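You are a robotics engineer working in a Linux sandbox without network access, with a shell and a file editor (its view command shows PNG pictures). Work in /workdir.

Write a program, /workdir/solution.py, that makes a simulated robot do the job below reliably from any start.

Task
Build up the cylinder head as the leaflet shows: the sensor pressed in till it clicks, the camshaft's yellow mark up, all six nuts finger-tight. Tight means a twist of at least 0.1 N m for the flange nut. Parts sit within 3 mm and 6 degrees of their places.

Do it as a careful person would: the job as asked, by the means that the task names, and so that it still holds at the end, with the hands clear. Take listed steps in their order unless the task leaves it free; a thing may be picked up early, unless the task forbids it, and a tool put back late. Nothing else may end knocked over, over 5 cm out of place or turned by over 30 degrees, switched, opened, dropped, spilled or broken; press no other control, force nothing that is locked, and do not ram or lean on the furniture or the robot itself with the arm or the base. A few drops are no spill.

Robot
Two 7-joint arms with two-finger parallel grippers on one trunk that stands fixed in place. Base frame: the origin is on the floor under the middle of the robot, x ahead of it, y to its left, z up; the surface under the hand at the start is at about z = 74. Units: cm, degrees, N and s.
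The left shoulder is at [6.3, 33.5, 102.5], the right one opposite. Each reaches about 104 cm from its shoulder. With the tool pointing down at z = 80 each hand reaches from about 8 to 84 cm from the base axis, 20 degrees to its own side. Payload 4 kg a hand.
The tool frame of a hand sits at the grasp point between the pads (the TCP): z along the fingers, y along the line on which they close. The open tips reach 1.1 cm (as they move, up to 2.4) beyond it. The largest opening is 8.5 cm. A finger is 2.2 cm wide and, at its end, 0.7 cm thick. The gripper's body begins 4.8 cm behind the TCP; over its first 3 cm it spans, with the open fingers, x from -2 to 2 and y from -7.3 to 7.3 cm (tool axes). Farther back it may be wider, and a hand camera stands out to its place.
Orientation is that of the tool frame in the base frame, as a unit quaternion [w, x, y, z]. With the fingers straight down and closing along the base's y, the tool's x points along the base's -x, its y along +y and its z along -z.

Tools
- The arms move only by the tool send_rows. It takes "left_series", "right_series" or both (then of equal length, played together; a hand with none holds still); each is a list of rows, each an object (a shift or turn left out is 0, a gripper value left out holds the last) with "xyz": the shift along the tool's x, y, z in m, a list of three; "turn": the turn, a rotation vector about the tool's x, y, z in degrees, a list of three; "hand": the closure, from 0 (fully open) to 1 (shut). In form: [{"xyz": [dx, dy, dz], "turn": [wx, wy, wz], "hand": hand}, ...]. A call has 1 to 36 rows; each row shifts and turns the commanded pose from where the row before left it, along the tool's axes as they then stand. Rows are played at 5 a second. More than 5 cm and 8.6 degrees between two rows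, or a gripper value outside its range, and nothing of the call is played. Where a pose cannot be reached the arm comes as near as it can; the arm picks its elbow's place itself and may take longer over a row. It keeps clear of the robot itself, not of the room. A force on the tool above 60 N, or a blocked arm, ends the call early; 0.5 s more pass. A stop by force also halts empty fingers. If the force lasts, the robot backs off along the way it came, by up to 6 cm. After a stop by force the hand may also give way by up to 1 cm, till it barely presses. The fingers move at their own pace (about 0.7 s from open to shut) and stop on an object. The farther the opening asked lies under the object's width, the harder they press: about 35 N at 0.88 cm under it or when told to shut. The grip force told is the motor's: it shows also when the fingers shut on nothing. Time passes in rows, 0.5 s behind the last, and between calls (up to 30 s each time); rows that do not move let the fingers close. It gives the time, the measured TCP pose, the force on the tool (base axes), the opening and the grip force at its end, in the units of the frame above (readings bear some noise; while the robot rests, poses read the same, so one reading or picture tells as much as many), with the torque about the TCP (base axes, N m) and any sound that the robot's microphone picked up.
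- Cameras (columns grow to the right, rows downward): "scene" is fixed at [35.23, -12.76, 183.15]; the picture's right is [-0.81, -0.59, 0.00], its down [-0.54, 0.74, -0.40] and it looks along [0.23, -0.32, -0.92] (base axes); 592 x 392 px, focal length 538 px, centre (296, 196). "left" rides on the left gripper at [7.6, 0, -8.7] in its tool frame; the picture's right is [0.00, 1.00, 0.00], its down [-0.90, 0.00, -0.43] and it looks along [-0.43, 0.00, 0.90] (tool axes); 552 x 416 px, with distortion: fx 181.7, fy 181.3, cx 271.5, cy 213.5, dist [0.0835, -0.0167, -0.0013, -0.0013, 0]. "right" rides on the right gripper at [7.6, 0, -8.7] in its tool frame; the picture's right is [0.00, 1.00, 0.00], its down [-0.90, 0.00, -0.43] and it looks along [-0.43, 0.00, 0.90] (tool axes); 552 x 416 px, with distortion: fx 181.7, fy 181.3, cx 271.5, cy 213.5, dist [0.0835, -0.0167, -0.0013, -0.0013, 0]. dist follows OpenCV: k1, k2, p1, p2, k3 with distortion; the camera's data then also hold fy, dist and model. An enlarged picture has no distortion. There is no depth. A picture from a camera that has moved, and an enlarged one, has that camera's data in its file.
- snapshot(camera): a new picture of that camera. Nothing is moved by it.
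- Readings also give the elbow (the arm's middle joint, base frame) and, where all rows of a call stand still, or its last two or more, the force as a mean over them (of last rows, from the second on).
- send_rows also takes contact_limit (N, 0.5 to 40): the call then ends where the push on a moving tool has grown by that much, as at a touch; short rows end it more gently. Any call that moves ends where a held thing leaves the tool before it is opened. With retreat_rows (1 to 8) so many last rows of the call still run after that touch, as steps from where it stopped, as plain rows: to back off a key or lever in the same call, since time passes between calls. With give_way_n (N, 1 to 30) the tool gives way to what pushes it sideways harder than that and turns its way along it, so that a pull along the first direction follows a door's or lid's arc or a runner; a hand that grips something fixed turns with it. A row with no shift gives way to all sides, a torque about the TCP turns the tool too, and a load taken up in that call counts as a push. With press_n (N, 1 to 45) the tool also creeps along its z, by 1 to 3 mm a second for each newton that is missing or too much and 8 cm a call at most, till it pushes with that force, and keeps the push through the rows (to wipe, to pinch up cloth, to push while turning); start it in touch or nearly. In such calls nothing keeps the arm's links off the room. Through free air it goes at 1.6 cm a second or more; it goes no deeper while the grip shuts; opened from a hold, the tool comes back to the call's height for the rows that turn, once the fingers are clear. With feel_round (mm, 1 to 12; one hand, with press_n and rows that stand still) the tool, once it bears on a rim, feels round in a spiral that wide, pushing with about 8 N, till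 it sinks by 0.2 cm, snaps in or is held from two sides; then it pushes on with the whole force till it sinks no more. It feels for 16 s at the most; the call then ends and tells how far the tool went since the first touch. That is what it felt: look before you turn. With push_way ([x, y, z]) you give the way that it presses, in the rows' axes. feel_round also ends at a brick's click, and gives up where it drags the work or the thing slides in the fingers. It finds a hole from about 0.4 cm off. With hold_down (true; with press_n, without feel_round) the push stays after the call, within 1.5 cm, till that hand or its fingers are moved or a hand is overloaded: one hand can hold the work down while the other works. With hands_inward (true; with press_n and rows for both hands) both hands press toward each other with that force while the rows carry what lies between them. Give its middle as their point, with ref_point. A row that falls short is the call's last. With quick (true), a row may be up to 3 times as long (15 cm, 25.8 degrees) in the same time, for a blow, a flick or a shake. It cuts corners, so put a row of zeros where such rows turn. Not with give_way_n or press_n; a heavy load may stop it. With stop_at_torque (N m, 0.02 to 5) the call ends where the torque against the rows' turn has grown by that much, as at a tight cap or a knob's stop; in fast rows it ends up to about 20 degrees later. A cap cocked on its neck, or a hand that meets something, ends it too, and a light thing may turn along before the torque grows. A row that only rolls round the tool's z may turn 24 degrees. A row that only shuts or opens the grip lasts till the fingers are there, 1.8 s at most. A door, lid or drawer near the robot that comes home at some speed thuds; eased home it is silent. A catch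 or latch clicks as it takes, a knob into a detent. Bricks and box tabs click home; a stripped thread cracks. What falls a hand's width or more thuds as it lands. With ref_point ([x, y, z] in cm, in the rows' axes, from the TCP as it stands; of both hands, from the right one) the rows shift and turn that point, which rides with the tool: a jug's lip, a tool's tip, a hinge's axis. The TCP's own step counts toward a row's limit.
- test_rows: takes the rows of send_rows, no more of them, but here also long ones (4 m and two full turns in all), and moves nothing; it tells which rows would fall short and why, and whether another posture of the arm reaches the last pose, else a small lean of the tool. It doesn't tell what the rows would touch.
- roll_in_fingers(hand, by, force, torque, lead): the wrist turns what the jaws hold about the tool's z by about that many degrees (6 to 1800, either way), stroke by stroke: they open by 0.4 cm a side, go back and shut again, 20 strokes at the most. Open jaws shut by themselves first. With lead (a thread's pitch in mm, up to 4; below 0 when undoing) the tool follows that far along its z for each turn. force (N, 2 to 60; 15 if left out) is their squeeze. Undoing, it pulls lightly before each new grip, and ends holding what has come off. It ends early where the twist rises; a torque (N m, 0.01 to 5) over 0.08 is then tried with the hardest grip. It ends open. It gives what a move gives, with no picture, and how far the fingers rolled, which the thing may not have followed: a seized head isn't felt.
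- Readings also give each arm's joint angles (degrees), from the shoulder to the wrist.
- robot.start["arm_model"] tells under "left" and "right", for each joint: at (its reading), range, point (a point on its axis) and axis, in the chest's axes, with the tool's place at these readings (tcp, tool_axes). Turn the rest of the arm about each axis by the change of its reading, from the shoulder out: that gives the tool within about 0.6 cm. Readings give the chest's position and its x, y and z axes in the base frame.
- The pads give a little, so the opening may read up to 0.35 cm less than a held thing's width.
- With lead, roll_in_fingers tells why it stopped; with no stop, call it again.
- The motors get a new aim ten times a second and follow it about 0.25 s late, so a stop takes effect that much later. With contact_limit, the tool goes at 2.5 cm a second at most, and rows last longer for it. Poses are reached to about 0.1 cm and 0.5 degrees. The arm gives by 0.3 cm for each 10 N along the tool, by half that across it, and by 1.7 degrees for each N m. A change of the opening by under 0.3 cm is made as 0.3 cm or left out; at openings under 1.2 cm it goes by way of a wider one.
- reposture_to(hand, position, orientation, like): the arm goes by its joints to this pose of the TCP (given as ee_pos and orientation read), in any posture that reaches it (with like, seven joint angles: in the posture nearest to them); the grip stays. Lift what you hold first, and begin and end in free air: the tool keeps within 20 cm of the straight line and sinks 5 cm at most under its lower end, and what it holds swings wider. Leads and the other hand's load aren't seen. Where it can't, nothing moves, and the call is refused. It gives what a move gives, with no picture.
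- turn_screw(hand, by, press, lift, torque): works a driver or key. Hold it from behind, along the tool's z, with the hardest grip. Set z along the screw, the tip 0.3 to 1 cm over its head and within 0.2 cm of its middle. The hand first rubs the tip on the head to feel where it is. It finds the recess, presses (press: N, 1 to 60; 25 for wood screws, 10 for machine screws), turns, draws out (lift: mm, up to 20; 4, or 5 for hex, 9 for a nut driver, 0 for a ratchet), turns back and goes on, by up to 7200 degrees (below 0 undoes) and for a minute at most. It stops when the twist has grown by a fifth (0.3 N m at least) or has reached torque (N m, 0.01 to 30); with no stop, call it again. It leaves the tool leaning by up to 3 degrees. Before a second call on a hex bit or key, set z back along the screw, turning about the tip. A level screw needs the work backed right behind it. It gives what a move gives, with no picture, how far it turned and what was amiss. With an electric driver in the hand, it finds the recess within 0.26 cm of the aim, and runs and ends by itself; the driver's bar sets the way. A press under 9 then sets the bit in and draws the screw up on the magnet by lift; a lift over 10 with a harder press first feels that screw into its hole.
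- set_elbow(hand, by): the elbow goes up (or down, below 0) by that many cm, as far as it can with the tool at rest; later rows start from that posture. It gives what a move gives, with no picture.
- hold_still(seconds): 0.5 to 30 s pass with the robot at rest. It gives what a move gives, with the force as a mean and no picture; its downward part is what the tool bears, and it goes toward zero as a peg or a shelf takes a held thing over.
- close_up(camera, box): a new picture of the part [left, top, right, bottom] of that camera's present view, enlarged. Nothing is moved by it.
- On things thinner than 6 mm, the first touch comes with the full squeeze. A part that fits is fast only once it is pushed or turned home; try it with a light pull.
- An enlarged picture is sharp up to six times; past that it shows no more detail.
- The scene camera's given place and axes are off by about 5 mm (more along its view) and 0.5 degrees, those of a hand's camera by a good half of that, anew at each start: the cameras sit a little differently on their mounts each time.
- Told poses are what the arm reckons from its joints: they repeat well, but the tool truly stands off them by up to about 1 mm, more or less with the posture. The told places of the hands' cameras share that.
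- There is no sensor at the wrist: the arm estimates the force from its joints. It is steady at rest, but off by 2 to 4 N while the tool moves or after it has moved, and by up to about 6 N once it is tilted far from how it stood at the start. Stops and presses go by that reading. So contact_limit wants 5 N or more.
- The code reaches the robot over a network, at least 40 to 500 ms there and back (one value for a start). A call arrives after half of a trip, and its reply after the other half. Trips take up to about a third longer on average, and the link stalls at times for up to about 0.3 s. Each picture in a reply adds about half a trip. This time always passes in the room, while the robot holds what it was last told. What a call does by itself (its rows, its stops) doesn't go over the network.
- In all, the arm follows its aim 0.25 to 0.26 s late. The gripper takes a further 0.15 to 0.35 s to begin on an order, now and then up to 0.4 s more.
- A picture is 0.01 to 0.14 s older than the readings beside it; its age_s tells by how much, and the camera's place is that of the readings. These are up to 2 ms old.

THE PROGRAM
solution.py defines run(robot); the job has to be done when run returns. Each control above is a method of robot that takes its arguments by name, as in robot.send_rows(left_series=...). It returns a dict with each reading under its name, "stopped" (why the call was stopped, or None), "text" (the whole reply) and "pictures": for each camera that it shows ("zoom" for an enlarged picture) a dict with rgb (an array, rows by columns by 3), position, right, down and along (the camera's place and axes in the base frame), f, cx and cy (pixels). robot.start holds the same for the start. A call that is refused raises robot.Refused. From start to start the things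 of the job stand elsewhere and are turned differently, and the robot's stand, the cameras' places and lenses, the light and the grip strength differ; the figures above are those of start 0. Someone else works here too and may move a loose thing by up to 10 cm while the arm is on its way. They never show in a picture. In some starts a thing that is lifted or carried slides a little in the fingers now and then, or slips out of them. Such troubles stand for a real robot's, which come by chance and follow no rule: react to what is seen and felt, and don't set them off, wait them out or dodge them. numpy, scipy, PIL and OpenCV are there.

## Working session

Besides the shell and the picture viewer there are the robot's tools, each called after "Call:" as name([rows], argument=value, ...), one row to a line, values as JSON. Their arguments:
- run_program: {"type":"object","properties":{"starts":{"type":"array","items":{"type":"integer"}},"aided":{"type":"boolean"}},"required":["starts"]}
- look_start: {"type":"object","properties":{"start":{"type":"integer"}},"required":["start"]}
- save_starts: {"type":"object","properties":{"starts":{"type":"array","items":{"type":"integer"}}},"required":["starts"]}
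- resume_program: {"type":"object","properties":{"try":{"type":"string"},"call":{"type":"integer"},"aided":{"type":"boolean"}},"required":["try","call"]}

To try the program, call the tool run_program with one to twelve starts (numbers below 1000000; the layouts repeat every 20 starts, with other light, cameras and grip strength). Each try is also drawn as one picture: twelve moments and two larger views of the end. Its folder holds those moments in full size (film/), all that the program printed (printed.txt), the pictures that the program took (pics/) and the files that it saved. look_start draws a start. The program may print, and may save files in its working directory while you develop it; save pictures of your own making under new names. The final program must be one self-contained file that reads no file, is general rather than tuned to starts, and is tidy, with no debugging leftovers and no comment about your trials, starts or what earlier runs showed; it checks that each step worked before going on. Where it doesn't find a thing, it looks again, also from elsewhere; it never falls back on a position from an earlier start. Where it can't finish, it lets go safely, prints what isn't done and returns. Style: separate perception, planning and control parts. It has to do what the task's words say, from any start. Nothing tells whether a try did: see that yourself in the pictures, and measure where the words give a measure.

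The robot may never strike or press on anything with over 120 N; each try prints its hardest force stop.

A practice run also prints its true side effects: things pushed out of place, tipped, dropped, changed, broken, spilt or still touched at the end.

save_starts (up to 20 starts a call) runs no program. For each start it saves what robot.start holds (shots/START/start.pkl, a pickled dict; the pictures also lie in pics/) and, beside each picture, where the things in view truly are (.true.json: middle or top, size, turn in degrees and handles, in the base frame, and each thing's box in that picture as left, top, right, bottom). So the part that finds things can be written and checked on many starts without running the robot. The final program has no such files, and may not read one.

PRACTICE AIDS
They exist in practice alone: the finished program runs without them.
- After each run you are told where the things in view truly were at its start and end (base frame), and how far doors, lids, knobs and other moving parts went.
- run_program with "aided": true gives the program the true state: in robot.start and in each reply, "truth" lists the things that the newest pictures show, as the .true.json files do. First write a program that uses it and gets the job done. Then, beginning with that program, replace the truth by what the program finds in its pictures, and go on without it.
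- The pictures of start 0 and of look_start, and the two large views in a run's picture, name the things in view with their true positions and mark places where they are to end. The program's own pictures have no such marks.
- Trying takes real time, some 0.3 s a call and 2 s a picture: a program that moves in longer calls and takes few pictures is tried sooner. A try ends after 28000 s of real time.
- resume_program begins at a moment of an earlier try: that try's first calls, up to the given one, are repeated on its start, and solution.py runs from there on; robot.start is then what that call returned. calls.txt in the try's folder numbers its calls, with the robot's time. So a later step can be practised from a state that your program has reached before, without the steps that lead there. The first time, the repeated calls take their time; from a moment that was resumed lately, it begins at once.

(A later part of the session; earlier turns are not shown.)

```bash
cd /workdir; cat src/00_geometry.py src/10_models.py src/15_kinds.py
```

```text
"""Builds up a cylinder head: lash adjusters, roller followers, sensor, camshaft, caps, nuts.

Units are cm, degrees, N and s. Poses are 4 x 4 matrices.
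The file has five parts: geometry, models, perception, planning and control.
"""
from dataclasses import dataclass
from functools import cached_property, lru_cache
from itertools import product

import cv2
import numpy as np
from scipy import fft
from scipy.spatial.transform import Rotation

# ======================================================================================
# Geometry
# ======================================================================================

X, Y, Z = np.eye(3)


def unit(v):
    v = np.asarray(v, float)
    return v / (np.linalg.norm(v, axis=-1, keepdims=True) + 1e-12)


def pose_of(rotation=np.eye(3), position=(0, 0, 0)):
    pose = np.eye(4)
    pose[:3, :3], pose[:3, 3] = rotation, position
    return pose


def shift(x=0.0, y=0.0, z=0.0):
    return pose_of(position=(x, y, z))


def turn(axis, angle):
    return pose_of(cv2.Rodrigues(unit(axis) * np.radians(angle))[0])


def nudge(step):
    """The pose made of a shift step[:3] and a rotation vector step[3:]."""
    return pose_of(cv2.Rodrigues(np.radians(np.asarray(step[3:], float)))[0], step[:3])


def inverse(pose):
    back = pose[:3, :3].T
    return pose_of(back, -back @ pose[:3, 3])


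def carry(pose, points):
    return np.asarray(points, float) @ pose[:3, :3].T + pose[:3, 3]


def moved(pose, offset):
    """The pose shifted by an offset that is given in the outer frame."""
    return pose_of(pose[:3, :3], pose[:3, 3] + offset)


def step_between(a, b):
    """Shift and rotation vector that lead from pose a to pose b, in a's axes."""
    change = inverse(a) @ b
    return np.r_[change[:3, 3], Rotation.from_matrix(change[:3, :3]).as_rotvec(degrees=True)]


def gap_between(a, b):
    """Distance and angle between two poses."""
    step = step_between(a, b)
    return np.linalg.norm(step[:3]), np.linalg.norm(step[3:])


def angle_between(a, b):
    return np.degrees(np.arccos(np.clip(np.sum(unit(a) * unit(b), -1), -1, 1)))


def angle_about(axis, a, b):
    """The signed angle from a to b, seen along the axis."""
    a, b = a - axis * (a @ axis), b - axis * (b @ axis)
    return np.degrees(np.arctan2(np.linalg.det([a, b, axis]), a @ b))


def aligning(a, b):
    """The smallest rotation that turns direction a into direction b."""
    axis = np.cross(a, b)
    if np.linalg.norm(axis) < 1e-9:
        axis = np.cross(a, X if abs(unit(a)[0]) < 0.9 else Y)
    return turn(axis, angle_between(a, b))


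def wrapped(angle, period=360.0):
    return (angle + period / 2) % period - period / 2


def heading(direction):
    return np.degrees(np.arctan2(direction[1], direction[0]))


def pointing_down(position, yaw):
    """The tool pose with the fingers straight down and the camera on the side of yaw."""
    return moved(turn(Z, yaw) @ turn(X, 180), position)


# ======================================================================================
# Models: the shapes of the parts, the fixtures and the gripper
# ======================================================================================
#
# A body is a set of convex prisms and an outline. Each row of an outline is one sample of
# an edge: its point (3), its tangent (3), the radius of the cylinder whose flank it stands
# for (0 for a sharp edge) and how deep it lies sunk in a hole.

MATERIALS = ("bench", "wood", "plate", "alloy", "steel", "dark", "brass", "blue", "paper")
ROUND = 12
NO_EDGES = np.zeros((0, 8))


def lifted(flat, height, axis):
    """Points of a cross-section, put at a height along one of the axes."""
    flat = np.atleast_2d(np.asarray(flat, float))
    return np.roll(np.c_[np.full(len(flat), float(height)), flat], axis, axis=1)


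def polygon(corners, radius, centre=(0, 0), arc=None):
    angles = np.radians(np.linspace(*(arc or (0, 360)), corners, endpoint=bool(arc)))
    return centre + radius * np.c_[np.cos(angles), np.sin(angles)]


def line(a, b, flank=0.0):
    a, b = np.asarray(a, float), np.asarray(b, float)
    count = int(np.ceil(7 * np.linalg.norm(b - a) ** 0.6))
    along = (np.arange(count)[:, None] + 0.5) / count
    return np.c_[a + along * (b - a), np.tile([*unit(b - a), flank, 0.0], (count, 1))]


def path(*points):
    return np.vstack([line(a, b) for a, b in zip(points, points[1:])])


def loop(section, height, axis=2):
    points = lifted(section, height, axis)
    return path(*points, points[0])


def ring(radius, height, axis=2, centre=(0, 0), arc=(0, 360), sunk=0.0):
    count = int(np.ceil(30 * radius ** 0.6 * (arc[1] - arc[0]) / 360))
    angles = np.radians(arc[0] + (arc[1] - arc[0]) * (np.arange(count) + 0.5) / count)
    spokes = np.c_[np.cos(angles), np.sin(angles)]
    return np.c_[lifted(centre + radius * spokes, height, axis),
                 lifted(spokes[:, ::-1] * [-1, 1], 0, axis), np.tile([0.0, sunk], (count, 1))]


@dataclass
class Body:
    corners: np.ndarray     # prisms x 2 ROUND x 3
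    planes: np.ndarray      # prisms x (ROUND + 2) x 4; inside, normal . point + offset < 0
    materials: np.ndarray
    outline: np.ndarray

    def at(self, pose):
        outline = self.outline.copy()
        outline[:, :3] = carry(pose, outline[:, :3])
        outline[:, 3:6] = outline[:, 3:6] @ pose[:3, :3].T
        return Body(carry(pose, self.corners), self.planes @ inverse(pose), self.materials, outline)

    def with_edges(self, *edges):
        return Body(self.corners, self.planes, self.materials, np.vstack([self.outline, *edges]))

    def plain(self):
        """The same prisms without an outline."""
        return Body(self.corners, self.planes, self.materials, NO_EDGES)

    def only(self, chosen):
        return Body(self.corners[chosen], self.planes[chosen], self.materials[chosen], NO_EDGES)

    @property
    def points(self):
        return self.corners.reshape(-1, 3)

    def skin(self, spacing):
        """Points that cover the prisms' surfaces."""
        points = []
        for corners in self.corners:
            low, high = corners[:ROUND], corners[ROUND:]
            rim = np.vstack([np.linspace(a, b, int(np.ceil(np.linalg.norm(b - a) / spacing)), False)
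                             for a, b in zip(low, np.roll(low, -1, 0))])
            rise = high[0] - low[0]
            points += [rim + part * rise for part in
                       np.linspace(0, 1, int(np.ceil(np.linalg.norm(rise) / spacing / 2)) + 1)]
            inner = (rim[::2] + rim.mean(0)) / 2
            points += [inner, inner + rise]
        points = np.vstack(points)
        return points[np.sort(np.unique(np.round(points / spacing * 3), return_index=True, axis=0)[1])]

    def contains(self, points, margin):
        """Whether each point lies in one of the prisms, or within the margin of one."""
        heights = np.float32(points) @ np.float32(self.planes[..., :3].reshape(-1, 3).T)
        heights = heights.reshape(*heights.shape[:-1], *self.planes.shape[:2]) + np.float32(self.planes[..., 3])
        return heights.max(-1).min(-1) < margin

    def crossings(self, starts, directions, shrink=0.0):
        """How far along each ray it enters and leaves each prism (rays x prisms)."""
        flat = self.planes.reshape(-1, 4).astype(np.float32)
        shape = (-1, *self.planes.shape[:2])
        height = (np.float32(starts) @ flat[:, :3].T + flat[:, 3] + shrink).reshape(shape)
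        rate = (np.float32(directions) @ flat[:, :3].T).reshape(shape)
        reach = -height / np.where(np.abs(rate) < 1e-6, np.float32(1e-6), rate)
        enters = rate <= -1e-6
        return np.where(enters, reach, -np.inf).max(2), np.where(enters, np.inf, reach).min(2)


def join(*bodies):
    return Body(*(np.concatenate([getattr(body, name) for body in bodies])
                  for name in ("corners", "planes", "materials", "outline")))


def prism(material, section, low, high, axis=2):
    """A convex cross-section, drawn out along one of the axes."""
    section = np.asarray(section, float)
    sides = np.roll(section, -1, 0) - section
    normals = unit(sides[:, ::-1] * [1, -1])
    normals *= np.sign(np.sum(normals * (section - section.mean(0)), 1))[:, None]
    order = np.minimum(np.arange(ROUND), len(section) - 1)
    walls = np.c_[lifted(normals, 0, axis), -np.sum(normals * section, 1)][order]
    planes = np.vstack([walls, [*np.eye(3)[axis], -high], [*-np.eye(3)[axis], low]])
    ends = lifted(section, low, axis), lifted(section, high, axis)
    outline = np.vstack([loop(section, low, axis), loop(section, high, axis), *map(line, *ends)])
    return Body(np.vstack([end[order] for end in ends])[None], planes[None],
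                np.array([MATERIALS.index(material)]), outline)


def rectangle(a, b):
    return [(a[0], b[0]), (a[1], b[0]), (a[1], b[1]), (a[0], b[1])]


def box(material, x, y, z):
    return prism(material, rectangle(x, y), *z)


def cylinder(material, radius, low, high, axis=2, centre=(0, 0)):
    ends = lifted(centre, low, axis)[0], lifted(centre, high, axis)[0]
    return prism(material, polygon(ROUND, radius, centre), low, high, axis).plain().with_edges(
        ring(radius, low, axis, centre), ring(radius, high, axis, centre),
        line(*ends, radius), line(*ends, -radius))


def bar(material, a, b, radius, across):
    """A link with blunt ends from a to b in the y-z plane."""
    along = unit(np.subtract(b, a)) * radius
    side = along[::-1] * [1, -1]
    section = [a + side, b + side, b + along + side / 2, b + along - side / 2,
               b - side, a - side, a - along - side / 2, a - along + side / 2]
    return prism(material, section, -across, across, 0).plain()


def socket(radius, top, centre=(0, 0)):
    """The dark mouth of a hole."""
    return cylinder("dark", radius, top - 0.01, top, centre=centre).plain().with_edges(
        ring(radius, top, centre=centre))


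def both(half):
    return -half, half


# --- The head. Its x runs along the camshaft, its y to the back; z is zero on the bench.

VALVE_X = (-7.0, -3.5, 3.5, 7.0)
TOWER_X = (-10.5, 0.0, 10.5)
BORE_Y, STUD_Y = -2.2, 2.4
BOSS = (8.8, 4.6)
PLATE_TOP, DECK, RAIL_TOP, BOSS_TOP, CAM_AXIS, STUD_TOP = 0.8, 6.2, 7.2, 8.4, 11.3, 14.25
REST_AXIS = 4.1


def head_body():
    pieces = [box("plate", both(15.9), both(7.2), (0, PLATE_TOP)),
              box("alloy", both(12.4), both(6.0), (PLATE_TOP, DECK)).plain(),
              box("alloy", both(9.35), (-3.2, -1.2), (DECK, RAIL_TOP)),
              cylinder("alloy", 1.0, DECK, BOSS_TOP, centre=BOSS)]
    edges = [loop(rectangle(both(12.4), both(6.0)), 7.0), ring(0.72, BOSS_TOP, centre=BOSS),
             loop(rectangle(both(11.8), both(5.4)), 7.0)]
    for side in (-1, 1):
        pieces += [box("alloy", both(12.4), sorted((5.4 * side, 6.0 * side)), (DECK, 7.0)).plain(),
                   box("alloy", sorted((11.8 * side, 12.4 * side)), both(6.0), (DECK, 7.0)).plain()]
        pieces += [cylinder("alloy", 0.8, PLATE_TOP, 1.5, centre=(x, 5.8 * side)).plain()
                   for x in both(14.3)]
    for x in (-7.9, -2.6, 2.6, 7.9):
        pieces.append(cylinder("dark", 0.4, -7.3, -6.0, 1, (3.45, x)).plain())
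    for x in VALVE_X:
        valve = (x, -BORE_Y)
        pieces += [cylinder("dark", 1.15, DECK, 7.7, centre=valve).plain(),
                   cylinder("alloy", 1.25, 7.7, 7.9, centre=valve).plain(),
                   cylinder("alloy", 0.3, 7.9, 8.55, centre=valve).plain()]
        edges += [ring(1.25, 7.9, centre=valve), ring(0.3, 8.55, centre=valve),
                  ring(0.74, RAIL_TOP, centre=(x, BORE_Y)),
                  ring(0.62, RAIL_TOP - 0.2, centre=(x, BORE_Y), sunk=0.4)]
    for x in TOWER_X:
        faces = (x - 0.9, x + 0.9)
        pieces.append(box("alloy", faces, both(3.27), (DECK, CAM_AXIS - 1.225)).plain())
        edges += [ring(1.225, face, 0, (0, CAM_AXIS), arc=(180, 360)) for face in faces]
        for side in (-1, 1):
            post = sorted((1.225 * side, 3.27 * side))
            pieces += [box("alloy", faces, post, (CAM_AXIS - 1.225, CAM_AXIS)).plain(),
                       cylinder("dark", 0.4, CAM_AXIS, STUD_TOP, centre=(x, STUD_Y * side))]
            edges += [loop(rectangle(faces, post), CAM_AXIS)]
            edges += [line((face, 3.27 * side, DECK), (face, 3.27 * side, CAM_AXIS)) for face in faces]
    return join(*pieces).with_edges(*edges)


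def rest_body():
    pieces = [box("wood", both(11.75), both(2.6), (0, 0.65))]
    for x in (-10.5, 10.5):
        for side in (-1, 1):
            jaw = np.array([(0, 0.65), (2.6, 0.65), (2.6, 4.4), (2.0, 4.4), (0, 2.4)]) * (side, 1)
            pieces.append(prism("wood", jaw, x - 0.7, x + 0.7, 0).plain().with_edges(
                *(path(*lifted(jaw[1:], face, 0)) for face in (x - 0.7, x + 0.7)),
                *map(line, lifted(jaw[2:4], x - 0.7, 0), lifted(jaw[2:4], x + 0.7, 0))))
    return join(*pieces)


def tray_body():
    return join(box("wood", both(8.5), both(7.0), (0, 0.85)), box("wood", both(8.0), (3.3, 6.3), (0.85, 2.2)),
                *(socket(0.655, 2.2, (x, 4.8)) for x in (-6, -2, 2, 6)))


def block_body():
    return join(box("wood", both(2.2), both(2.2), (0, 2.1)), socket(0.76, 2.1))


def leaflet_body():
    return box("paper", both(21.0), (0, 0.4), (0.7, 30.4)).at(turn(X, -30))


# --- The parts, each upright as it sits in the head.

def adjuster_body():
    return join(cylinder("steel", 0.6, 0.1, 1.18), cylinder("dark", 0.6, 1.18, 1.475).plain(),
                cylinder("steel", 0.6, 1.475, 2.9), cylinder("steel", 0.45, 2.9, 3.41),
                cylinder("steel", 0.29, 3.41, 3.6).plain()).with_edges(ring(0.29, 3.6))


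def follower_body():
    cheek = [(-1.32, 0), (2.93, 0), (2.93, 0.79), (0.88, 1.37), (-1.32, 1.37)]
    pieces = [box("dark", both(0.7), (-2.93, -1.32), (0, 0.88)).plain(),
              box("dark", both(0.5), (1.2, 2.85), (0.3, 0.72)).plain(),
              cylinder("alloy", 0.84, -0.46, 0.46, 0, (0, 0.885)),
              cylinder("brass", 0.6, 0.88, 1.2, centre=(0, -2.15)).plain(),
              cylinder("brass", 0.38, 1.2, 1.45, centre=(0, -2.15)).plain()]
    edges = [ring(0.6, 1.0, centre=(0, -2.15)), line((-0.5, 1.2, 0.72), (0.5, 1.2, 0.72))]
    edges += [line((-0.7, y, z), (0.7, y, z)) for y, z in ((-2.93, 0), (-2.93, 0.88), (2.9, 0.75))]
    for side in (-1, 1):
        pieces.append(prism("dark", cheek, *sorted((0.5 * side, 0.7 * side)), 0).plain())
        edges += [loop([(-2.93, 0), *cheek[1:], (-1.32, 0.88), (-2.93, 0.88)], 0.7 * side, 0),
                  path(*lifted(cheek[2:], 0.5 * side, 0)), ring(0.3, 0.7 * side, 0, (0, 0.885))]
    return join(*pieces).with_edges(*edges)


def sensor_body():
    return join(cylinder("dark", 0.69, -1.45, 0), cylinder("dark", 0.936, 0, 2.48),
                cylinder("blue", 0.643, 2.48, 3.56), cylinder("dark", 0.555, -1.62, -1.45).plain()
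                ).with_edges(ring(0.555, -1.62), ring(0.69, -0.56), ring(0.69, -0.77))


LOBE_BASE, LOBE_NOSE, LOBE_THROW, LOBE_HALF_WIDTH = 1.295, 0.975, 0.91, 0.555
LOBE_ANGLES = (29, 145, 170, 5)


def lobe_body(x):
    """A cam whose nose points along y."""
    flank = np.degrees(np.arccos((LOBE_BASE - LOBE_NOSE) / LOBE_THROW))
    arcs = ((LOBE_NOSE, (LOBE_THROW, 0), both(flank)), (LOBE_BASE, (0, 0), (flank, 360 - flank)))
    section = np.vstack([polygon(count, radius, centre, arc) for count, (radius, centre, arc) in zip((4, 8), arcs)])
    faces = x - LOBE_HALF_WIDTH, x + LOBE_HALF_WIDTH
    edges = [line(*lifted(section[ends], face, 0)) for face in faces for ends in ([3, 4], [-1, 0])]
    for radius, centre, arc in arcs:
        edges += [ring(radius, face, 0, centre, arc) for face in faces]
        edges += [line((faces[0], *centre), (faces[1], *centre), side) for side in both(radius)]
    return prism("alloy", section, *faces, 0).plain().with_edges(*edges)


def camshaft_body():
    pieces = [cylinder("dark", 3.15, -13.85, -13.44, 0).plain(),
              cylinder("alloy", 0.9, -14.4, -13.85, 0).plain(),
              box("brass", (-14.02, -13.42), both(0.41), (1.7, 3.28))]
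    bands = [(x - 0.98, x + 0.98, 1.2) for x in TOWER_X] + [(-1.39, -1.17, 1.55), (1.17, 1.39, 1.55)]
    pieces += [cylinder("alloy", radius, low, high, 0) for low, high, radius in bands]
    pieces += [lobe_body(x).at(turn(X, angle)) for x, angle in zip(VALVE_X, LOBE_ANGLES)]
    ends = [-13.44, 11.96, *np.ravel(np.array(bands)[:, :2]), *np.add.outer(VALVE_X, both(LOBE_HALF_WIDTH)).flat]
    pieces += [cylinder("dark", 0.94, low, high, 0) for low, high in np.sort(ends).reshape(-1, 2) if high - low > 0.3]
    return join(*pieces)


def cap_body():
    pieces = [box("alloy", both(0.885), span, (low, 1.8)).plain()
              for span, low in (((-3.265, -1.1), 0), (both(1.1), 1.1), ((1.1, 3.265), 0))]
    edges = [loop(rectangle(both(0.885), both(3.265)), 1.8)]
    for side in (-1, 1):
        foot = lifted(rectangle(both(0.885), (1.225 * side, 3.265 * side)), 0, 2)
        edges += [path(*foot, foot[0]), *(line(corner, corner + 1.8 * Z) for corner in foot[2:]),
                  ring(1.225, 0.885 * side, 0, arc=(0, 180), sunk=0.3),
                  *(ring(0.45, z, centre=(0, STUD_Y * side)) for z in (0, 1.8))]
    return join(*pieces).with_edges(*edges)


def nut_body():
    flats, top = polygon(6, 0.74), polygon(6, 0.705)
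    return join(cylinder("brass", 0.845, 0, 0.19), prism("brass", top, 0.19, 1.1).plain()).with_edges(
        loop(flats, 0.19), *map(line, lifted(flats, 0.19, 2), lifted(flats, 1.05, 2)), loop(top, 1.1),
        ring(0.43, 0), ring(0.46, 1.1))


# --- The gripper, in the tool frame.

FULL_OPENING = 8.52
PAD_LENGTH, PAD_HALF_WIDTH = 3.75, 1.1
CAMERA_MOUNT = shift(7.66, 0, -8.7) @ turn(Y, -25.48) @ turn(Z, 90)


def fingertip(opening):
    """How far the fingertips reach beyond the TCP."""
    return np.sqrt(5.73 ** 2 - (opening / 2 - 0.55) ** 2) - 3.275


def fingers(opening):
    half, tip = opening / 2, fingertip(opening)
    knuckle = np.array([half + 2.5, tip - 5.05])
    driver = np.array([5.7, -6.55]) + np.array([0.5, -2.15]) * opening / FULL_OPENING
    finger = join(
        box("dark", both(PAD_HALF_WIDTH), (half, half + 0.7), (tip - PAD_LENGTH, tip)),
        prism("dark", [(half + 0.7, tip - 0.65), (half + 1.3, tip - 0.95),
                       (half + 1.4, tip - 4.4), (half + 0.7, tip - 4.4)], -0.7, 0.7, 0),
        bar("dark", np.array([half + 0.75, tip - 4.4]), knuckle, 0.6, 1.4),
        bar("dark", knuckle, driver, 0.6, 1.4),
        bar("dark", driver, np.array([3.05, -9.0]), 0.6, 1.4),
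        bar("dark", np.array([1.3, -7.7]), np.array([half + 0.75, tip - 4.4]), 0.6, 1.9))
    return join(finger, finger.at(turn(Z, 180)))


PALM = join(box("dark", both(1.1), both(1.55), (-5.7, -4.8)), box("dark", both(2.0), both(2.6), (-7.3, -5.65)))
WRIST = join(box("dark", both(3.0), both(3.8), (-10.0, -7.3)), cylinder("dark", 3.9, -14.0, -10.0),
             box("dark", (-5.4, -2.9), both(1.5), (-11.9, -8.3)),
             box("dark", (3.0, 9.8), both(1.3), (-11.5, -8.3)),
             box("dark", (0, 8.0), both(4.7), (-16.7, -13.8)), cylinder("dark", 4.4, -24.0, -14.0),
             cylinder("dark", 6.0, -37.0, -24.0))


def gripper_marks():
    """The edges of the wide open gripper that its own camera sees."""
    half = np.vstack([
        line((1.1, 4.929, -2.5), (1.1, 4.929, 0.5)), line((1.1, 4.415, -2.5), (1.1, 4.415, 0.5)),
        line((1.1, 4.48, 0.785), (1.1, 4.86, 0.785)), line((1.1, 4.48, -2.631), (1.1, 4.86, -2.631)),
        line((-1.1, 4.272, -2.4), (-1.1, 4.272, 0.5)), line((-0.7, 4.272, 1.126), (0.7, 4.272, 1.126)),
        path((1.052, 0, -5.062), (1.052, 0.786, -4.851), (1.052, 1.533, -4.851), (1.052, 1.533, -5.1)),
        ring(0.117, 1.716, 0, (3.07, -5.671))])
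    return PALM.only([]).with_edges(half, half * [1, -1, 1, 1, -1, 1, 1, 1])


class Relief:
    """The heights of the tops of things, on a level grid whose corner is the frame."""

    def __init__(self, frame, cell, heights):
        self.frame, self.cell, self.heights = frame, cell, heights
        self.to_cells = np.float32(inverse(frame)[:2] / cell)
        self.widenings = {}

    def cells(self, points):
        return np.float32(points) @ self.to_cells[:, :3].T + self.to_cells[:, 3]

    def points(self, cells):
        return carry(self.frame, lifted(np.multiply(cells, self.cell), 0, 2))

    def raised_by(self, *bodies):
        heights = self.heights.copy()
        for body in bodies:
            cells = self.cells(body.corners)
            lows = np.maximum(np.int32(cells.min(1)), 0)
            highs = np.minimum(np.int32(cells.max(1)) + 2, heights.shape[::-1])
            for index in np.flatnonzero(np.all(highs > lows, 1)):
                area = tuple(slice(low, high) for low, high in zip(lows[index], highs[index]))[::-1]
                starts = self.points(np.mgrid[area][::-1].reshape(2, -1).T) * [1, 1, 0]
                enter, leave = body.only([index]).crossings(starts, [Z], -0.03)
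                tops = np.where(leave > enter, leave - 0.03, 0).reshape(heights[area].shape)
                heights[area] = np.maximum(heights[area], tops)
        return Relief(self.frame, self.cell, heights)

    def hollowed(self, body):
        """The relief without what reaches up into the body from below."""
        covered = Relief(self.frame, self.cell, 0 * self.heights).raised_by(body).heights > 0
        return Relief(self.frame, self.cell, np.minimum(
            self.heights, np.where(covered, body.points[:, 2].min(), np.inf), dtype=np.float32))

    def around(self, point, half):
        """The square part that reaches that far from the point."""
        corner, size = np.round(self.cells(point) - half / self.cell), int(2 * half / self.cell)
        heights = cv2.warpAffine(self.heights, np.c_[np.eye(2), -corner], (size, size),
                                 flags=cv2.INTER_NEAREST, borderMode=cv2.BORDER_REPLICATE)
        return Relief(self.frame @ shift(*corner * self.cell), self.cell, heights)

    def coarser(self, factor):
        heights = cv2.dilate(self.heights, np.ones((factor | 1,) * 2, np.uint8))
        return Relief(self.frame, self.cell * factor, heights[::factor, ::factor].copy())

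    def widened(self, margin):
        if margin not in self.widenings:
            change = cv2.dilate if margin > 0 else cv2.erode
            self.widenings[margin] = Relief(self.frame, self.cell, change(self.heights, disc(abs(margin) / self.cell)))
        return self.widenings[margin]

    def clearance(self, poses, points):
        """For each pose, how far the lowest of the points that it carries stays above the tops."""
        points = np.float32(np.c_[points, np.ones(len(points))].T)
        least = [np.zeros(0)]
        for start in range(0, len(poses), 200):
            some = np.float32(poses[start:start + 200])
            columns, rows = ((axis @ some) @ points for axis in self.to_cells)
            tops = cv2.remap(self.heights, columns, rows, cv2.INTER_NEAREST, borderMode=cv2.BORDER_REPLICATE)
            least.append((some[:, 2] @ points - tops).min(1))
        return np.concatenate(least)


def disc(radius):
    size = 2 * int(round(radius)) + 1
    return cv2.getStructuringElement(cv2.MORPH_ELLIPSE, (size, size))


# --- What the program knows about each kind of thing.

@dataclass
class Pinch:
    """Two opposite faces of a part. The frame lies midway, with its y across them."""
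    frame: np.ndarray
    width: float
    half: tuple             # how far the faces reach along the frame's x and z


@dataclass(eq=False)
class Kind:
    name: str
    body: Body
    middle: tuple           # centre of mass
    turns: int              # into how many equal steps a turn about its z leaves it alike
    rests: list             # the ways in which it can lie on a flat top, each with its like turns
    pinches: tuple = ()
    play: float = 0.7       # how far the fingers have to open to be free of it

    @cached_property
    def skin(self):
        return self.body.skin(0.5)

    @cached_property
    def radius(self):
        return np.linalg.norm(self.skin - self.middle, axis=1).max()

    def laid(self, rest, yaw, spot):
        """Its pose when it lies in that way, with its middle over the spot."""
        pose = turn(Z, yaw) @ rest @ shift(*-np.array(self.middle))
        return moved(pose, np.add(spot, [0, 0, -carry(pose, self.body.points)[:, 2].min()]))


UPRIGHT, OVERTURNED, ON_SIDE = np.eye(4), turn(Y, 180), turn(Y, 90)
ANY_TURN = 16

ADJUSTER = Kind("lash adjuster", adjuster_body(), (0, 0, 1.7), ANY_TURN,
                [(UPRIGHT, ANY_TURN), (ON_SIDE, 1)], [Pinch(shift(z=1.5), 1.2, (0, 1.35))])
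FOLLOWER = Kind("roller follower", follower_body(), (0, -0.1, 0.65), 1,
                [(UPRIGHT, 1), (ON_SIDE, 1), (turn(Y, -90), 1), (OVERTURNED @ turn(X, -7), 1)],
                [Pinch(shift(z=0.6) @ turn(Z, 90), 1.4, (2.9, 0.6)), Pinch(shift(z=0.4), 5.86, (0.7, 0.4))])
SENSOR = Kind("sensor", sensor_body(), (0, 0, 1.0), ANY_TURN,
              [(UPRIGHT, ANY_TURN), (ON_SIDE, 1)], [Pinch(shift(z=1.25), 1.87, (0, 1.2))])
CAMSHAFT = Kind("camshaft", camshaft_body(), (-2.5, 0, 0), 1, [(UPRIGHT, 1)], play=2.0)
CAP = Kind("bearing cap", cap_body(), (0, 0, 1.0), 2, [(UPRIGHT, 2), (ON_SIDE, 1), (OVERTURNED, 2)],
           [Pinch(shift(z=0.9) @ turn(Z, 90), 1.8, (3.3, 0.9)), Pinch(shift(z=0.9), 6.6, (0.9, 0.9))])
NUT = Kind("flange nut", nut_body(), (0, 0, 0.5), 6, [(UPRIGHT, 6), (OVERTURNED, 6), (turn(X, -101), 1)],
           [Pinch(shift(z=0.65), 1.3, (0.35, 0.45))])
SMALL_KINDS = (ADJUSTER, FOLLOWER, SENSOR, CAP, NUT)

HEAD = Kind("cylinder head", head_body(), (0, 0, 0), 1, [(UPRIGHT, 1)])
LEAFLET = Kind("leaflet", leaflet_body(), (0, 0, 0), 1, [(UPRIGHT, 1)])
TRAY = Kind("tray", tray_body(), (0, 0, 0), 1, [(UPRIGHT, 1)])
REST = Kind("camshaft rest", rest_body(), (0, 0, 0), 2, [(UPRIGHT, 2)])
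BLOCK = Kind("block", block_body(), (0, 0, 0), 4, [(UPRIGHT, 4)])
WOODEN_KINDS = (TRAY, REST, BLOCK)


@dataclass(eq=False)
class Thing:
    kind: Kind
    pose: np.ndarray
    support: float = 1.0    # the share of its outline that the last picture bore out

    @property
    def body(self):
        return self.kind.body.at(self.pose)

    @property
    def middle(self):
        return carry(self.pose, self.kind.middle)

    @property
    def skin(self):
        return carry(self.pose, self.kind.skin)
```

```bash
cd /workdir; cat src/20_pictures.py
```

```text
# ======================================================================================
# Perception: pictures, colours and edges
# ======================================================================================

# For each material some typical looks: their share, then the mean and the spread of
# log(red / green), log(green / blue) and log(brightness), each less that of the bare bench.
LOOKS = {
    "bench": [(0.80, 0.01, 0.01, -0.03, 0.04, 0.03, 0.13),
              (0.15, -0.08, -0.03, 0.16, 0.04, 0.03, 0.14),
              (0.05, -0.04, -0.03, -0.44, 0.06, 0.04, 0.22)],
    "wood": [(0.43, -0.31, 0.18, 0.59, 0.04, 0.04, 0.14),
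             (0.38, -0.23, 0.25, 0.19, 0.04, 0.05, 0.25),
             (0.18, -0.10, 0.29, -0.46, 0.06, 0.11, 0.26)],
    "plate": [(0.72, -0.71, -0.34, -0.18, 0.08, 0.04, 0.32),
              (0.28, -0.49, -0.22, -0.18, 0.12, 0.06, 0.60)],
    "alloy": [(0.74, -0.49, -0.14, 0.66, 0.04, 0.03, 0.27),
              (0.17, -0.41, -0.11, -0.12, 0.08, 0.05, 0.32),
              (0.08, -0.21, -0.01, -0.53, 0.09, 0.09, 0.48)],
    "steel": [(0.54, -0.46, -0.15, 0.58, 0.06, 0.04, 0.32),
              (0.31, -0.15, -0.06, -0.24, 0.08, 0.04, 0.19),
              (0.15, 0.06, 0.02, -0.64, 0.07, 0.04, 0.21)],
    "dark": [(0.43, -0.50, -0.21, -0.11, 0.05, 0.04, 0.38),
             (0.41, -0.39, -0.15, -0.83, 0.09, 0.04, 0.37),
             (0.16, -0.15, -0.08, -1.15, 0.11, 0.07, 0.39)],
    "brass": [(0.44, -0.29, 0.76, 0.03, 0.06, 0.46, 0.29),
              (0.32, -0.15, 0.63, -0.60, 0.09, 0.30, 0.40),
              (0.24, -0.41, 0.26, 0.61, 0.06, 0.16, 0.27)],
    "blue": [(0.53, -0.97, -0.75, -0.19, 0.08, 0.04, 0.20),
             (0.47, -0.73, -0.63, -0.10, 0.12, 0.07, 0.37)],
    "paper": [(0.84, -0.49, -0.11, 0.82, 0.03, 0.03, 0.19),
              (0.16, -0.40, -0.12, -0.10, 0.26, 0.13, 0.30)],
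}
BENCH, WOOD, PLATE, ALLOY, STEEL, DARK, BRASS, BLUE, PAPER, UNKNOWN = range(len(MATERIALS) + 1)
ANY_LOOK = -1.4             # the log density of a colour about which nothing is known
EDGE_BINS = 8
BEVEL = 0.02                # how far off its place an edge may appear


class View:
    """A picture without distortion, with the camera's pose and what stands in its way."""

    def __init__(self, picture, pose, screen=None):
        self.rgb, self.pose, self.screen = picture["rgb"], pose, screen
        self.focal = picture["f"]
        self.centre = np.array([picture["cx"], picture["cy"]]) - 0.5
        self.size = np.array(self.rgb.shape[1::-1])

    @property
    def eye(self):
        return self.pose[:3, 3]

    def project(self, points):
        local = carry(inverse(self.pose), points)
        return local[..., :2] / np.maximum(local[..., 2:], 0.5) * self.focal + self.centre

    def rays(self, pixels):
        flat = (np.asarray(pixels, float) - self.centre) / self.focal
        return np.concatenate([flat, np.ones_like(flat[..., :1])], -1) @ self.pose[:3, :3].T

    def at_height(self, pixels, height):
        rays = self.rays(pixels)
        return self.eye + rays * (height - self.eye[2]) / np.minimum(rays[..., 2:], -0.05)

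    def scale(self, point):
        """Pixels for each cm at that point."""
        return self.focal / max(carry(inverse(self.pose), point)[2], 0.5)

    def scale_at_height(self, height):
        return self.scale(self.at_height(self.size / 2, height))

    def holds(self, pixels, border=4):
        return np.all((pixels > border) & (pixels < self.size - 1 - border), -1)

    def paint(self, canvas, body, origin=(0, 0), zoom=1.0, value=None):
        """Draws the body's prisms, the far ones first, each with its material's number."""
        pixels = np.clip((self.project(body.corners) - origin + 0.5) * zoom - 0.5, -5000, 5000)
        pixels = np.int32(pixels * 16)
        for index in np.argsort(-np.linalg.norm(body.corners.mean(1) - self.eye, axis=1)):
            cv2.fillConvexPoly(canvas, cv2.convexHull(pixels[index]),
                               int(body.materials[index] if value is None else value), cv2.LINE_8, 4)
        return canvas

    def mask(self, body, grow=0):
        mask = self.paint(np.zeros(self.size[::-1], np.uint8), body, value=1)
        return cv2.dilate(mask, disc(grow)) > 0

    @cached_property
    def blocked(self):
        return self.mask(self.screen, 6) if self.screen else np.zeros(self.size[::-1], bool)

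    @cached_property
    def looks(self):
        """The log density of each pixel's colour under each material, and last under none."""
        logs = np.log(cv2.GaussianBlur(np.float32(self.rgb), (0, 0), 0.7) + 6)
        red, green, blue = cv2.split(logs)
        channels = np.array([red - green, green - blue, (red + green + blue) / 3])
        hue, warmth, light = some = channels[:, ::4, ::4]
        reddish = (hue > 0.35) & (hue > warmth + 0.18)
        bench = np.median(some[:, reddish], 1) if reddish.mean() > 0.03 else (0.55, 0.22, np.median(light) - 0.4)
        channels -= np.float32(bench)[:, None, None]
        layers = []
        for material in MATERIALS:
            density = np.full(red.shape, 0.03 * np.exp(ANY_LOOK), np.float32)
            for share, *look in LOOKS[material]:
                misfit = sum(((value - mean) / spread) ** 2 for value, mean, spread
                             in zip(channels, look[:3], look[3:]))
                density += np.exp(-np.minimum(misfit, 40) / 2) * float(share / 15.75 / np.prod(look[3:]))
            layers.append(np.log(density))
        return np.array([*layers, np.full(red.shape, ANY_LOOK, np.float32)])

    @cached_property
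    def smooth(self):
        return cv2.GaussianBlur(np.sqrt(np.float32(self.rgb)), (0, 0), 0.8)

    @cached_property
    def slopes(self):
        """The gradient of the colour that changes most, and the weakest that counts as an edge."""
        dx, dy = (cv2.Sobel(self.smooth, cv2.CV_32F, *order, scale=1 / 8) for order in ((1, 0), (0, 1)))
        strongest = np.argmax(dx ** 2 + dy ** 2, 2)[..., None]
        dx, dy = (np.take_along_axis(d, strongest, 2)[..., 0] for d in (dx, dy))
        return dx, dy, max(0.07, 3.2 * np.percentile(np.hypot(dx, dy), 30))

    @cached_property
    def edge_distances(self):
        """For each direction of an edge, how far the nearest such edge is from each pixel."""
        dx, dy, least = self.slopes
        edges = cv2.Canny(np.int16(dx * 1000), np.int16(dy * 1000), 800 * least, 1300 * least,
                          L2gradient=True) > 0
        rows, columns = np.nonzero(edges)
        bins = np.arctan2(dy[edges], dx[edges]) / np.pi * EDGE_BINS
        elsewhere = np.ones((EDGE_BINS, *edges.shape), np.uint8)
        elsewhere[:, rows, columns] = np.abs(wrapped(bins - np.arange(EDGE_BINS)[:, None], EDGE_BINS)) > 1.15
        return np.array([cv2.distanceTransform(layer, cv2.DIST_L2, 3) for layer in elsewhere])

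    def edge_distance(self, columns, rows, normals):
        bins = np.int32(np.round(np.arctan2(normals[:, 1], normals[:, 0]) / np.pi * EDGE_BINS)) % EDGE_BINS
        width, height = np.int32(self.size)
        columns, rows = np.int32(columns + 0.5).clip(0, width - 1), np.int32(rows + 0.5).clip(0, height - 1)
        return self.edge_distances.take((bins * height + rows) * width + columns)

    def nearest_edges(self, pixels, normals, reach):
        """How far along each normal the best edge lies, and how much it can be trusted."""
        steps = np.arange(-reach - 2, reach + 3)
        across = pixels[:, None] + steps[:, None] * normals[:, None]
        tangents = normals[:, None, ::-1] * [1, -1]
        profile = sum(cv2.remap(self.smooth, np.float32(across + side * tangents), None, cv2.INTER_LINEAR)
                      for side in (-1.2, 0, 1.2)) / 3
        slope = np.linalg.norm(profile[:, 2:] - profile[:, :-2], axis=2) / 2
        before, middle, after = slope[:, :-2], slope[:, 1:-1], slope[:, 2:]
        peaks = (middle >= before) & (middle > after) & (middle > self.slopes[2])
        merit = peaks * np.sqrt(middle) * np.exp(-(steps[2:-2] / reach) ** 2)
        best = np.arange(len(pixels)), merit.argmax(1)
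        bend = np.minimum(before[best] - 2 * middle[best] + after[best], -1e-6)
        return (steps[2:-2][best[1]] + (before[best] - after[best]) / bend / 2,
                peaks[best] * np.minimum(middle[best] / 0.4, 1))


@dataclass
class Fit:
    pose: np.ndarray
    support: float = 0.0    # the share of the visible outline that lies on edges
    samples: int = 0


def outline_in(view, outline):
    """Where the outline's samples are, in space and in the picture, and their normals there."""
    points, tangents = outline[:, :3], outline[:, 3:6]
    points = points + outline[:, 6:7] * unit(np.cross(tangents, points - view.eye))
    pixels = view.project(points)
    return points, pixels, unit(view.project(points + 0.01 * tangents) - pixels)[:, ::-1] * [1, -1]


def visible_outline(view, body, screens):
    """Which samples of the placed body's outline the view shows."""
    points, pixels, _ = outline_in(view, body.outline)
    back = unit(view.eye - points)
    shown = view.holds(pixels) & (np.abs(np.sum(back * body.outline[:, 3:6], 1)) < 0.97)
    for other, shrink in ((body, 0.02), *((screen, 0.0) for screen in screens if screen)):
        if not shown.any():
            break
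        corners = view.project(other.corners)
        other = other.only(np.all((corners.max(1) > pixels[shown].min(0))
                                  & (corners.min(1) < pixels[shown].max(0)), 1))
        if len(other.planes):
            enter, leave = other.crossings(points[shown], back[shown], shrink)
            shown[shown] = ~np.any(leave > np.maximum(enter, 0.05 + body.outline[shown, 7:]), 1)
    return shown


def fit_edges(view, body, pose, frame, spread, screen=None, coarse=True):
    """Moves the body so that its outline falls on the picture's edges.

    It is free to shift along and to turn about the frame's axes by about the six spreads. As its
    edges are bevelled, it may also look a little smaller or larger than it is.
    """
    centre = body.outline[:, :3].mean(0)
    spread = np.r_[spread, BEVEL / np.linalg.norm(body.outline[:, :3].std(0))]
    scale, step = view.scale(frame[:3, 3]), np.zeros(7)
    chance = np.random.default_rng(0)

    def posed():
        return frame @ nudge((step * spread)[:6]) @ inverse(frame) @ pose

    def linearised(shown):
        outline, middle = body.at(posed()).outline[shown], carry(posed(), centre)
        outline[:, :3] += step[6] * spread[6] * (outline[:, :3] - middle)
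        outline[:, 6] *= 1 + step[6] * spread[6]
        points, pixels, normals = outline_in(view, outline)
        axes = frame[:3, :3].T
        motions = [*axes, *(np.radians(np.cross(axis, points - frame[:3, 3])) for axis in axes), points - middle]
        flow = np.stack([view.project(points + 0.01 * motion) - pixels for motion in motions], -1)
        return pixels, normals, flow * 100 * spread

    for stage in ("coarse", "coarse", 3, 2, 2)[0 if coarse else 2:]:
        if stage != 2:
            shown = visible_outline(view, body.at(posed()), (view.screen, screen))
            if shown.sum() < 15:
                return Fit(pose)
        pixels, normals, flow = linearised(shown)
        if stage == "coarse":
            some = chance.permutation(len(pixels))[:250]
            step[:6] += best_guess(view, pixels[some], normals[some], flow[some, :, :6], step[:6], chance)
            continue
        offsets, trust = view.nearest_edges(pixels, normals, stage + int(scale / 50))
        rates, change = np.einsum("ni,nik->nk", normals, flow), np.zeros(7)
        for _ in range(6):
            weights = trust / (1 + ((rates @ change - offsets) / (0.3 * stage + scale / 200)) ** 2) ** 2
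            change = np.linalg.solve(rates.T @ (rates * weights[:, None]) + np.eye(7),
                                     rates.T @ (weights * offsets) - step)
        step += change
    pixels, normals, _ = linearised(shown)
    near = view.edge_distance(*pixels.T, normals) <= max(1.0, 0.035 * scale)
    return Fit(posed(), near.mean(), len(near))


def best_guess(view, pixels, normals, flow, step, chance):
    """The change, among random ones that narrow round by round, that best meets the edges."""
    mean, root = np.zeros(6), np.eye(6)
    for _ in range(7):
        guesses = mean + chance.standard_normal((300, 6)) @ root.T
        guesses[0] = mean
        slack = max(1.0, 0.4 * np.sqrt(np.mean((flow @ root) ** 2) * 6))
        distance = view.edge_distance(
            *(np.float32(pixels[:, axis] + guesses @ flow[:, axis].T) for axis in (0, 1)), normals)
        merit = np.mean(1 / (1 + (distance / slack) ** 2), 1) - 0.002 * np.sum((step + guesses) ** 2, 1)
        best = guesses[np.argsort(-merit)[:24]]
        mean, root = best.mean(0), np.linalg.cholesky(0.8 * np.cov(best.T) + 0.15 * root @ root.T)
    return best[0]


def gains_over(view, background):
    """How much better each material explains each pixel than the background that is expected.

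    The last layer tells how far the background fails to explain it. Where nothing is
    expected, all layers are zero.
    """
    expected = np.full(background.shape, -np.inf, np.float32)
    for material in (BENCH, WOOD, PLATE):
        near = cv2.dilate(np.uint8(background == material), disc(2)) > 0
        np.maximum(expected, view.looks[material], out=expected, where=near)
    gains = np.clip(view.looks - np.maximum(expected, ANY_LOOK), -3, 3)
    gains[UNKNOWN] = np.clip(ANY_LOOK - expected, 0, 3)
    gains[STEEL] = np.maximum(gains[STEEL], -0.3)                   # it mirrors the background
    gains[WOOD] = np.maximum(gains[WOOD], gains[UNKNOWN] - 3)       # other things may lie on it
    return gains * (background != UNKNOWN)


def match_colours(view, gains, body, poses, reach, detail=30):
    """Slides the body, in each of the poses, over the picture by up to reach cm.

    It gives the best place of each as (score, pose), the best first. The score counts the
    colour gain inside the body, less what is unexplained just round it, in cm2.
    """
    middle = carry(poses[0], body.points).mean(0)
    scale, centre = view.scale(middle), view.project(middle)
    half = max(np.abs(view.project(carry(pose, body.points)) - centre).max() for pose in poses)
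    zoom = min(1.0, detail / 2 / half)
    inner, slide = int(half * zoom) + 4, int(np.ceil(reach * scale * zoom))
    origin = centre + 0.5 - (inner + 0.5) / zoom
    layers = [*np.unique(body.materials), UNKNOWN]
    corner, finer = centre - (inner + slide + 0.25) / zoom, 2 * (2 * (inner + slide) + 1)
    window = np.array([cv2.resize(
        cv2.warpAffine(gains[layer], np.c_[np.eye(2) / zoom / 2, corner], (finer, finer),
                       flags=cv2.INTER_LINEAR | cv2.WARP_INVERSE_MAP),
        None, fx=0.5, fy=0.5, interpolation=cv2.INTER_AREA) for layer in layers])
    templates = []
    for pose in poses:
        labels = view.paint(np.full((2 * inner + 1,) * 2, UNKNOWN, np.uint8), body.at(pose), origin, zoom)
        template = np.float32(labels == np.array(layers)[:, None, None])
        template[-1] = -0.5 * (cv2.erode(template[-1], disc(1)) - cv2.erode(template[-1], disc(3)))
        templates.append(template)
    shape = (fft.next_fast_len(finer // 2, True),) * 2
    spectra = fft.rfft2(window, shape) * fft.rfft2(templates, shape).conj()
    found = []
    for pose, scores in zip(poses, fft.irfft2(spectra.sum(1), shape)[:, :2 * slide + 1, :2 * slide + 1]):
        _, score, _, place = cv2.minMaxLoc(scores)
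        offset = view.at_height(centre + (np.array(place) - slide) / zoom, middle[2]) - middle
        found.append((score / (scale * zoom) ** 2, moved(pose, offset)))
    return sorted(found, key=lambda match: -match[0])


def blobs(mask, least):
    """The pixels (column, row) of each patch of the mask with at least that many, largest first."""
    count, labels, stats, _ = cv2.connectedComponentsWithStats(np.uint8(mask))
    order = sorted(range(1, count), key=lambda index: -stats[index, cv2.CC_STAT_AREA])
    return [np.argwhere(labels == index)[:, ::-1] for index in order
            if stats[index, cv2.CC_STAT_AREA] >= least]


def true_mount(picture, mount):
    """The camera's pose on the tool, from a picture of the open fingers; None if they are not made out."""
    marks = gripper_marks()
    for size in (1.0, 0.4):
        fit = fit_edges(View(picture, mount), marks, np.eye(4), mount, size * np.array([0.3] * 3 + [0.5] * 3))
        mount = inverse(fit.pose) @ mount
    return mount if fit.support > 0.6 else None
```

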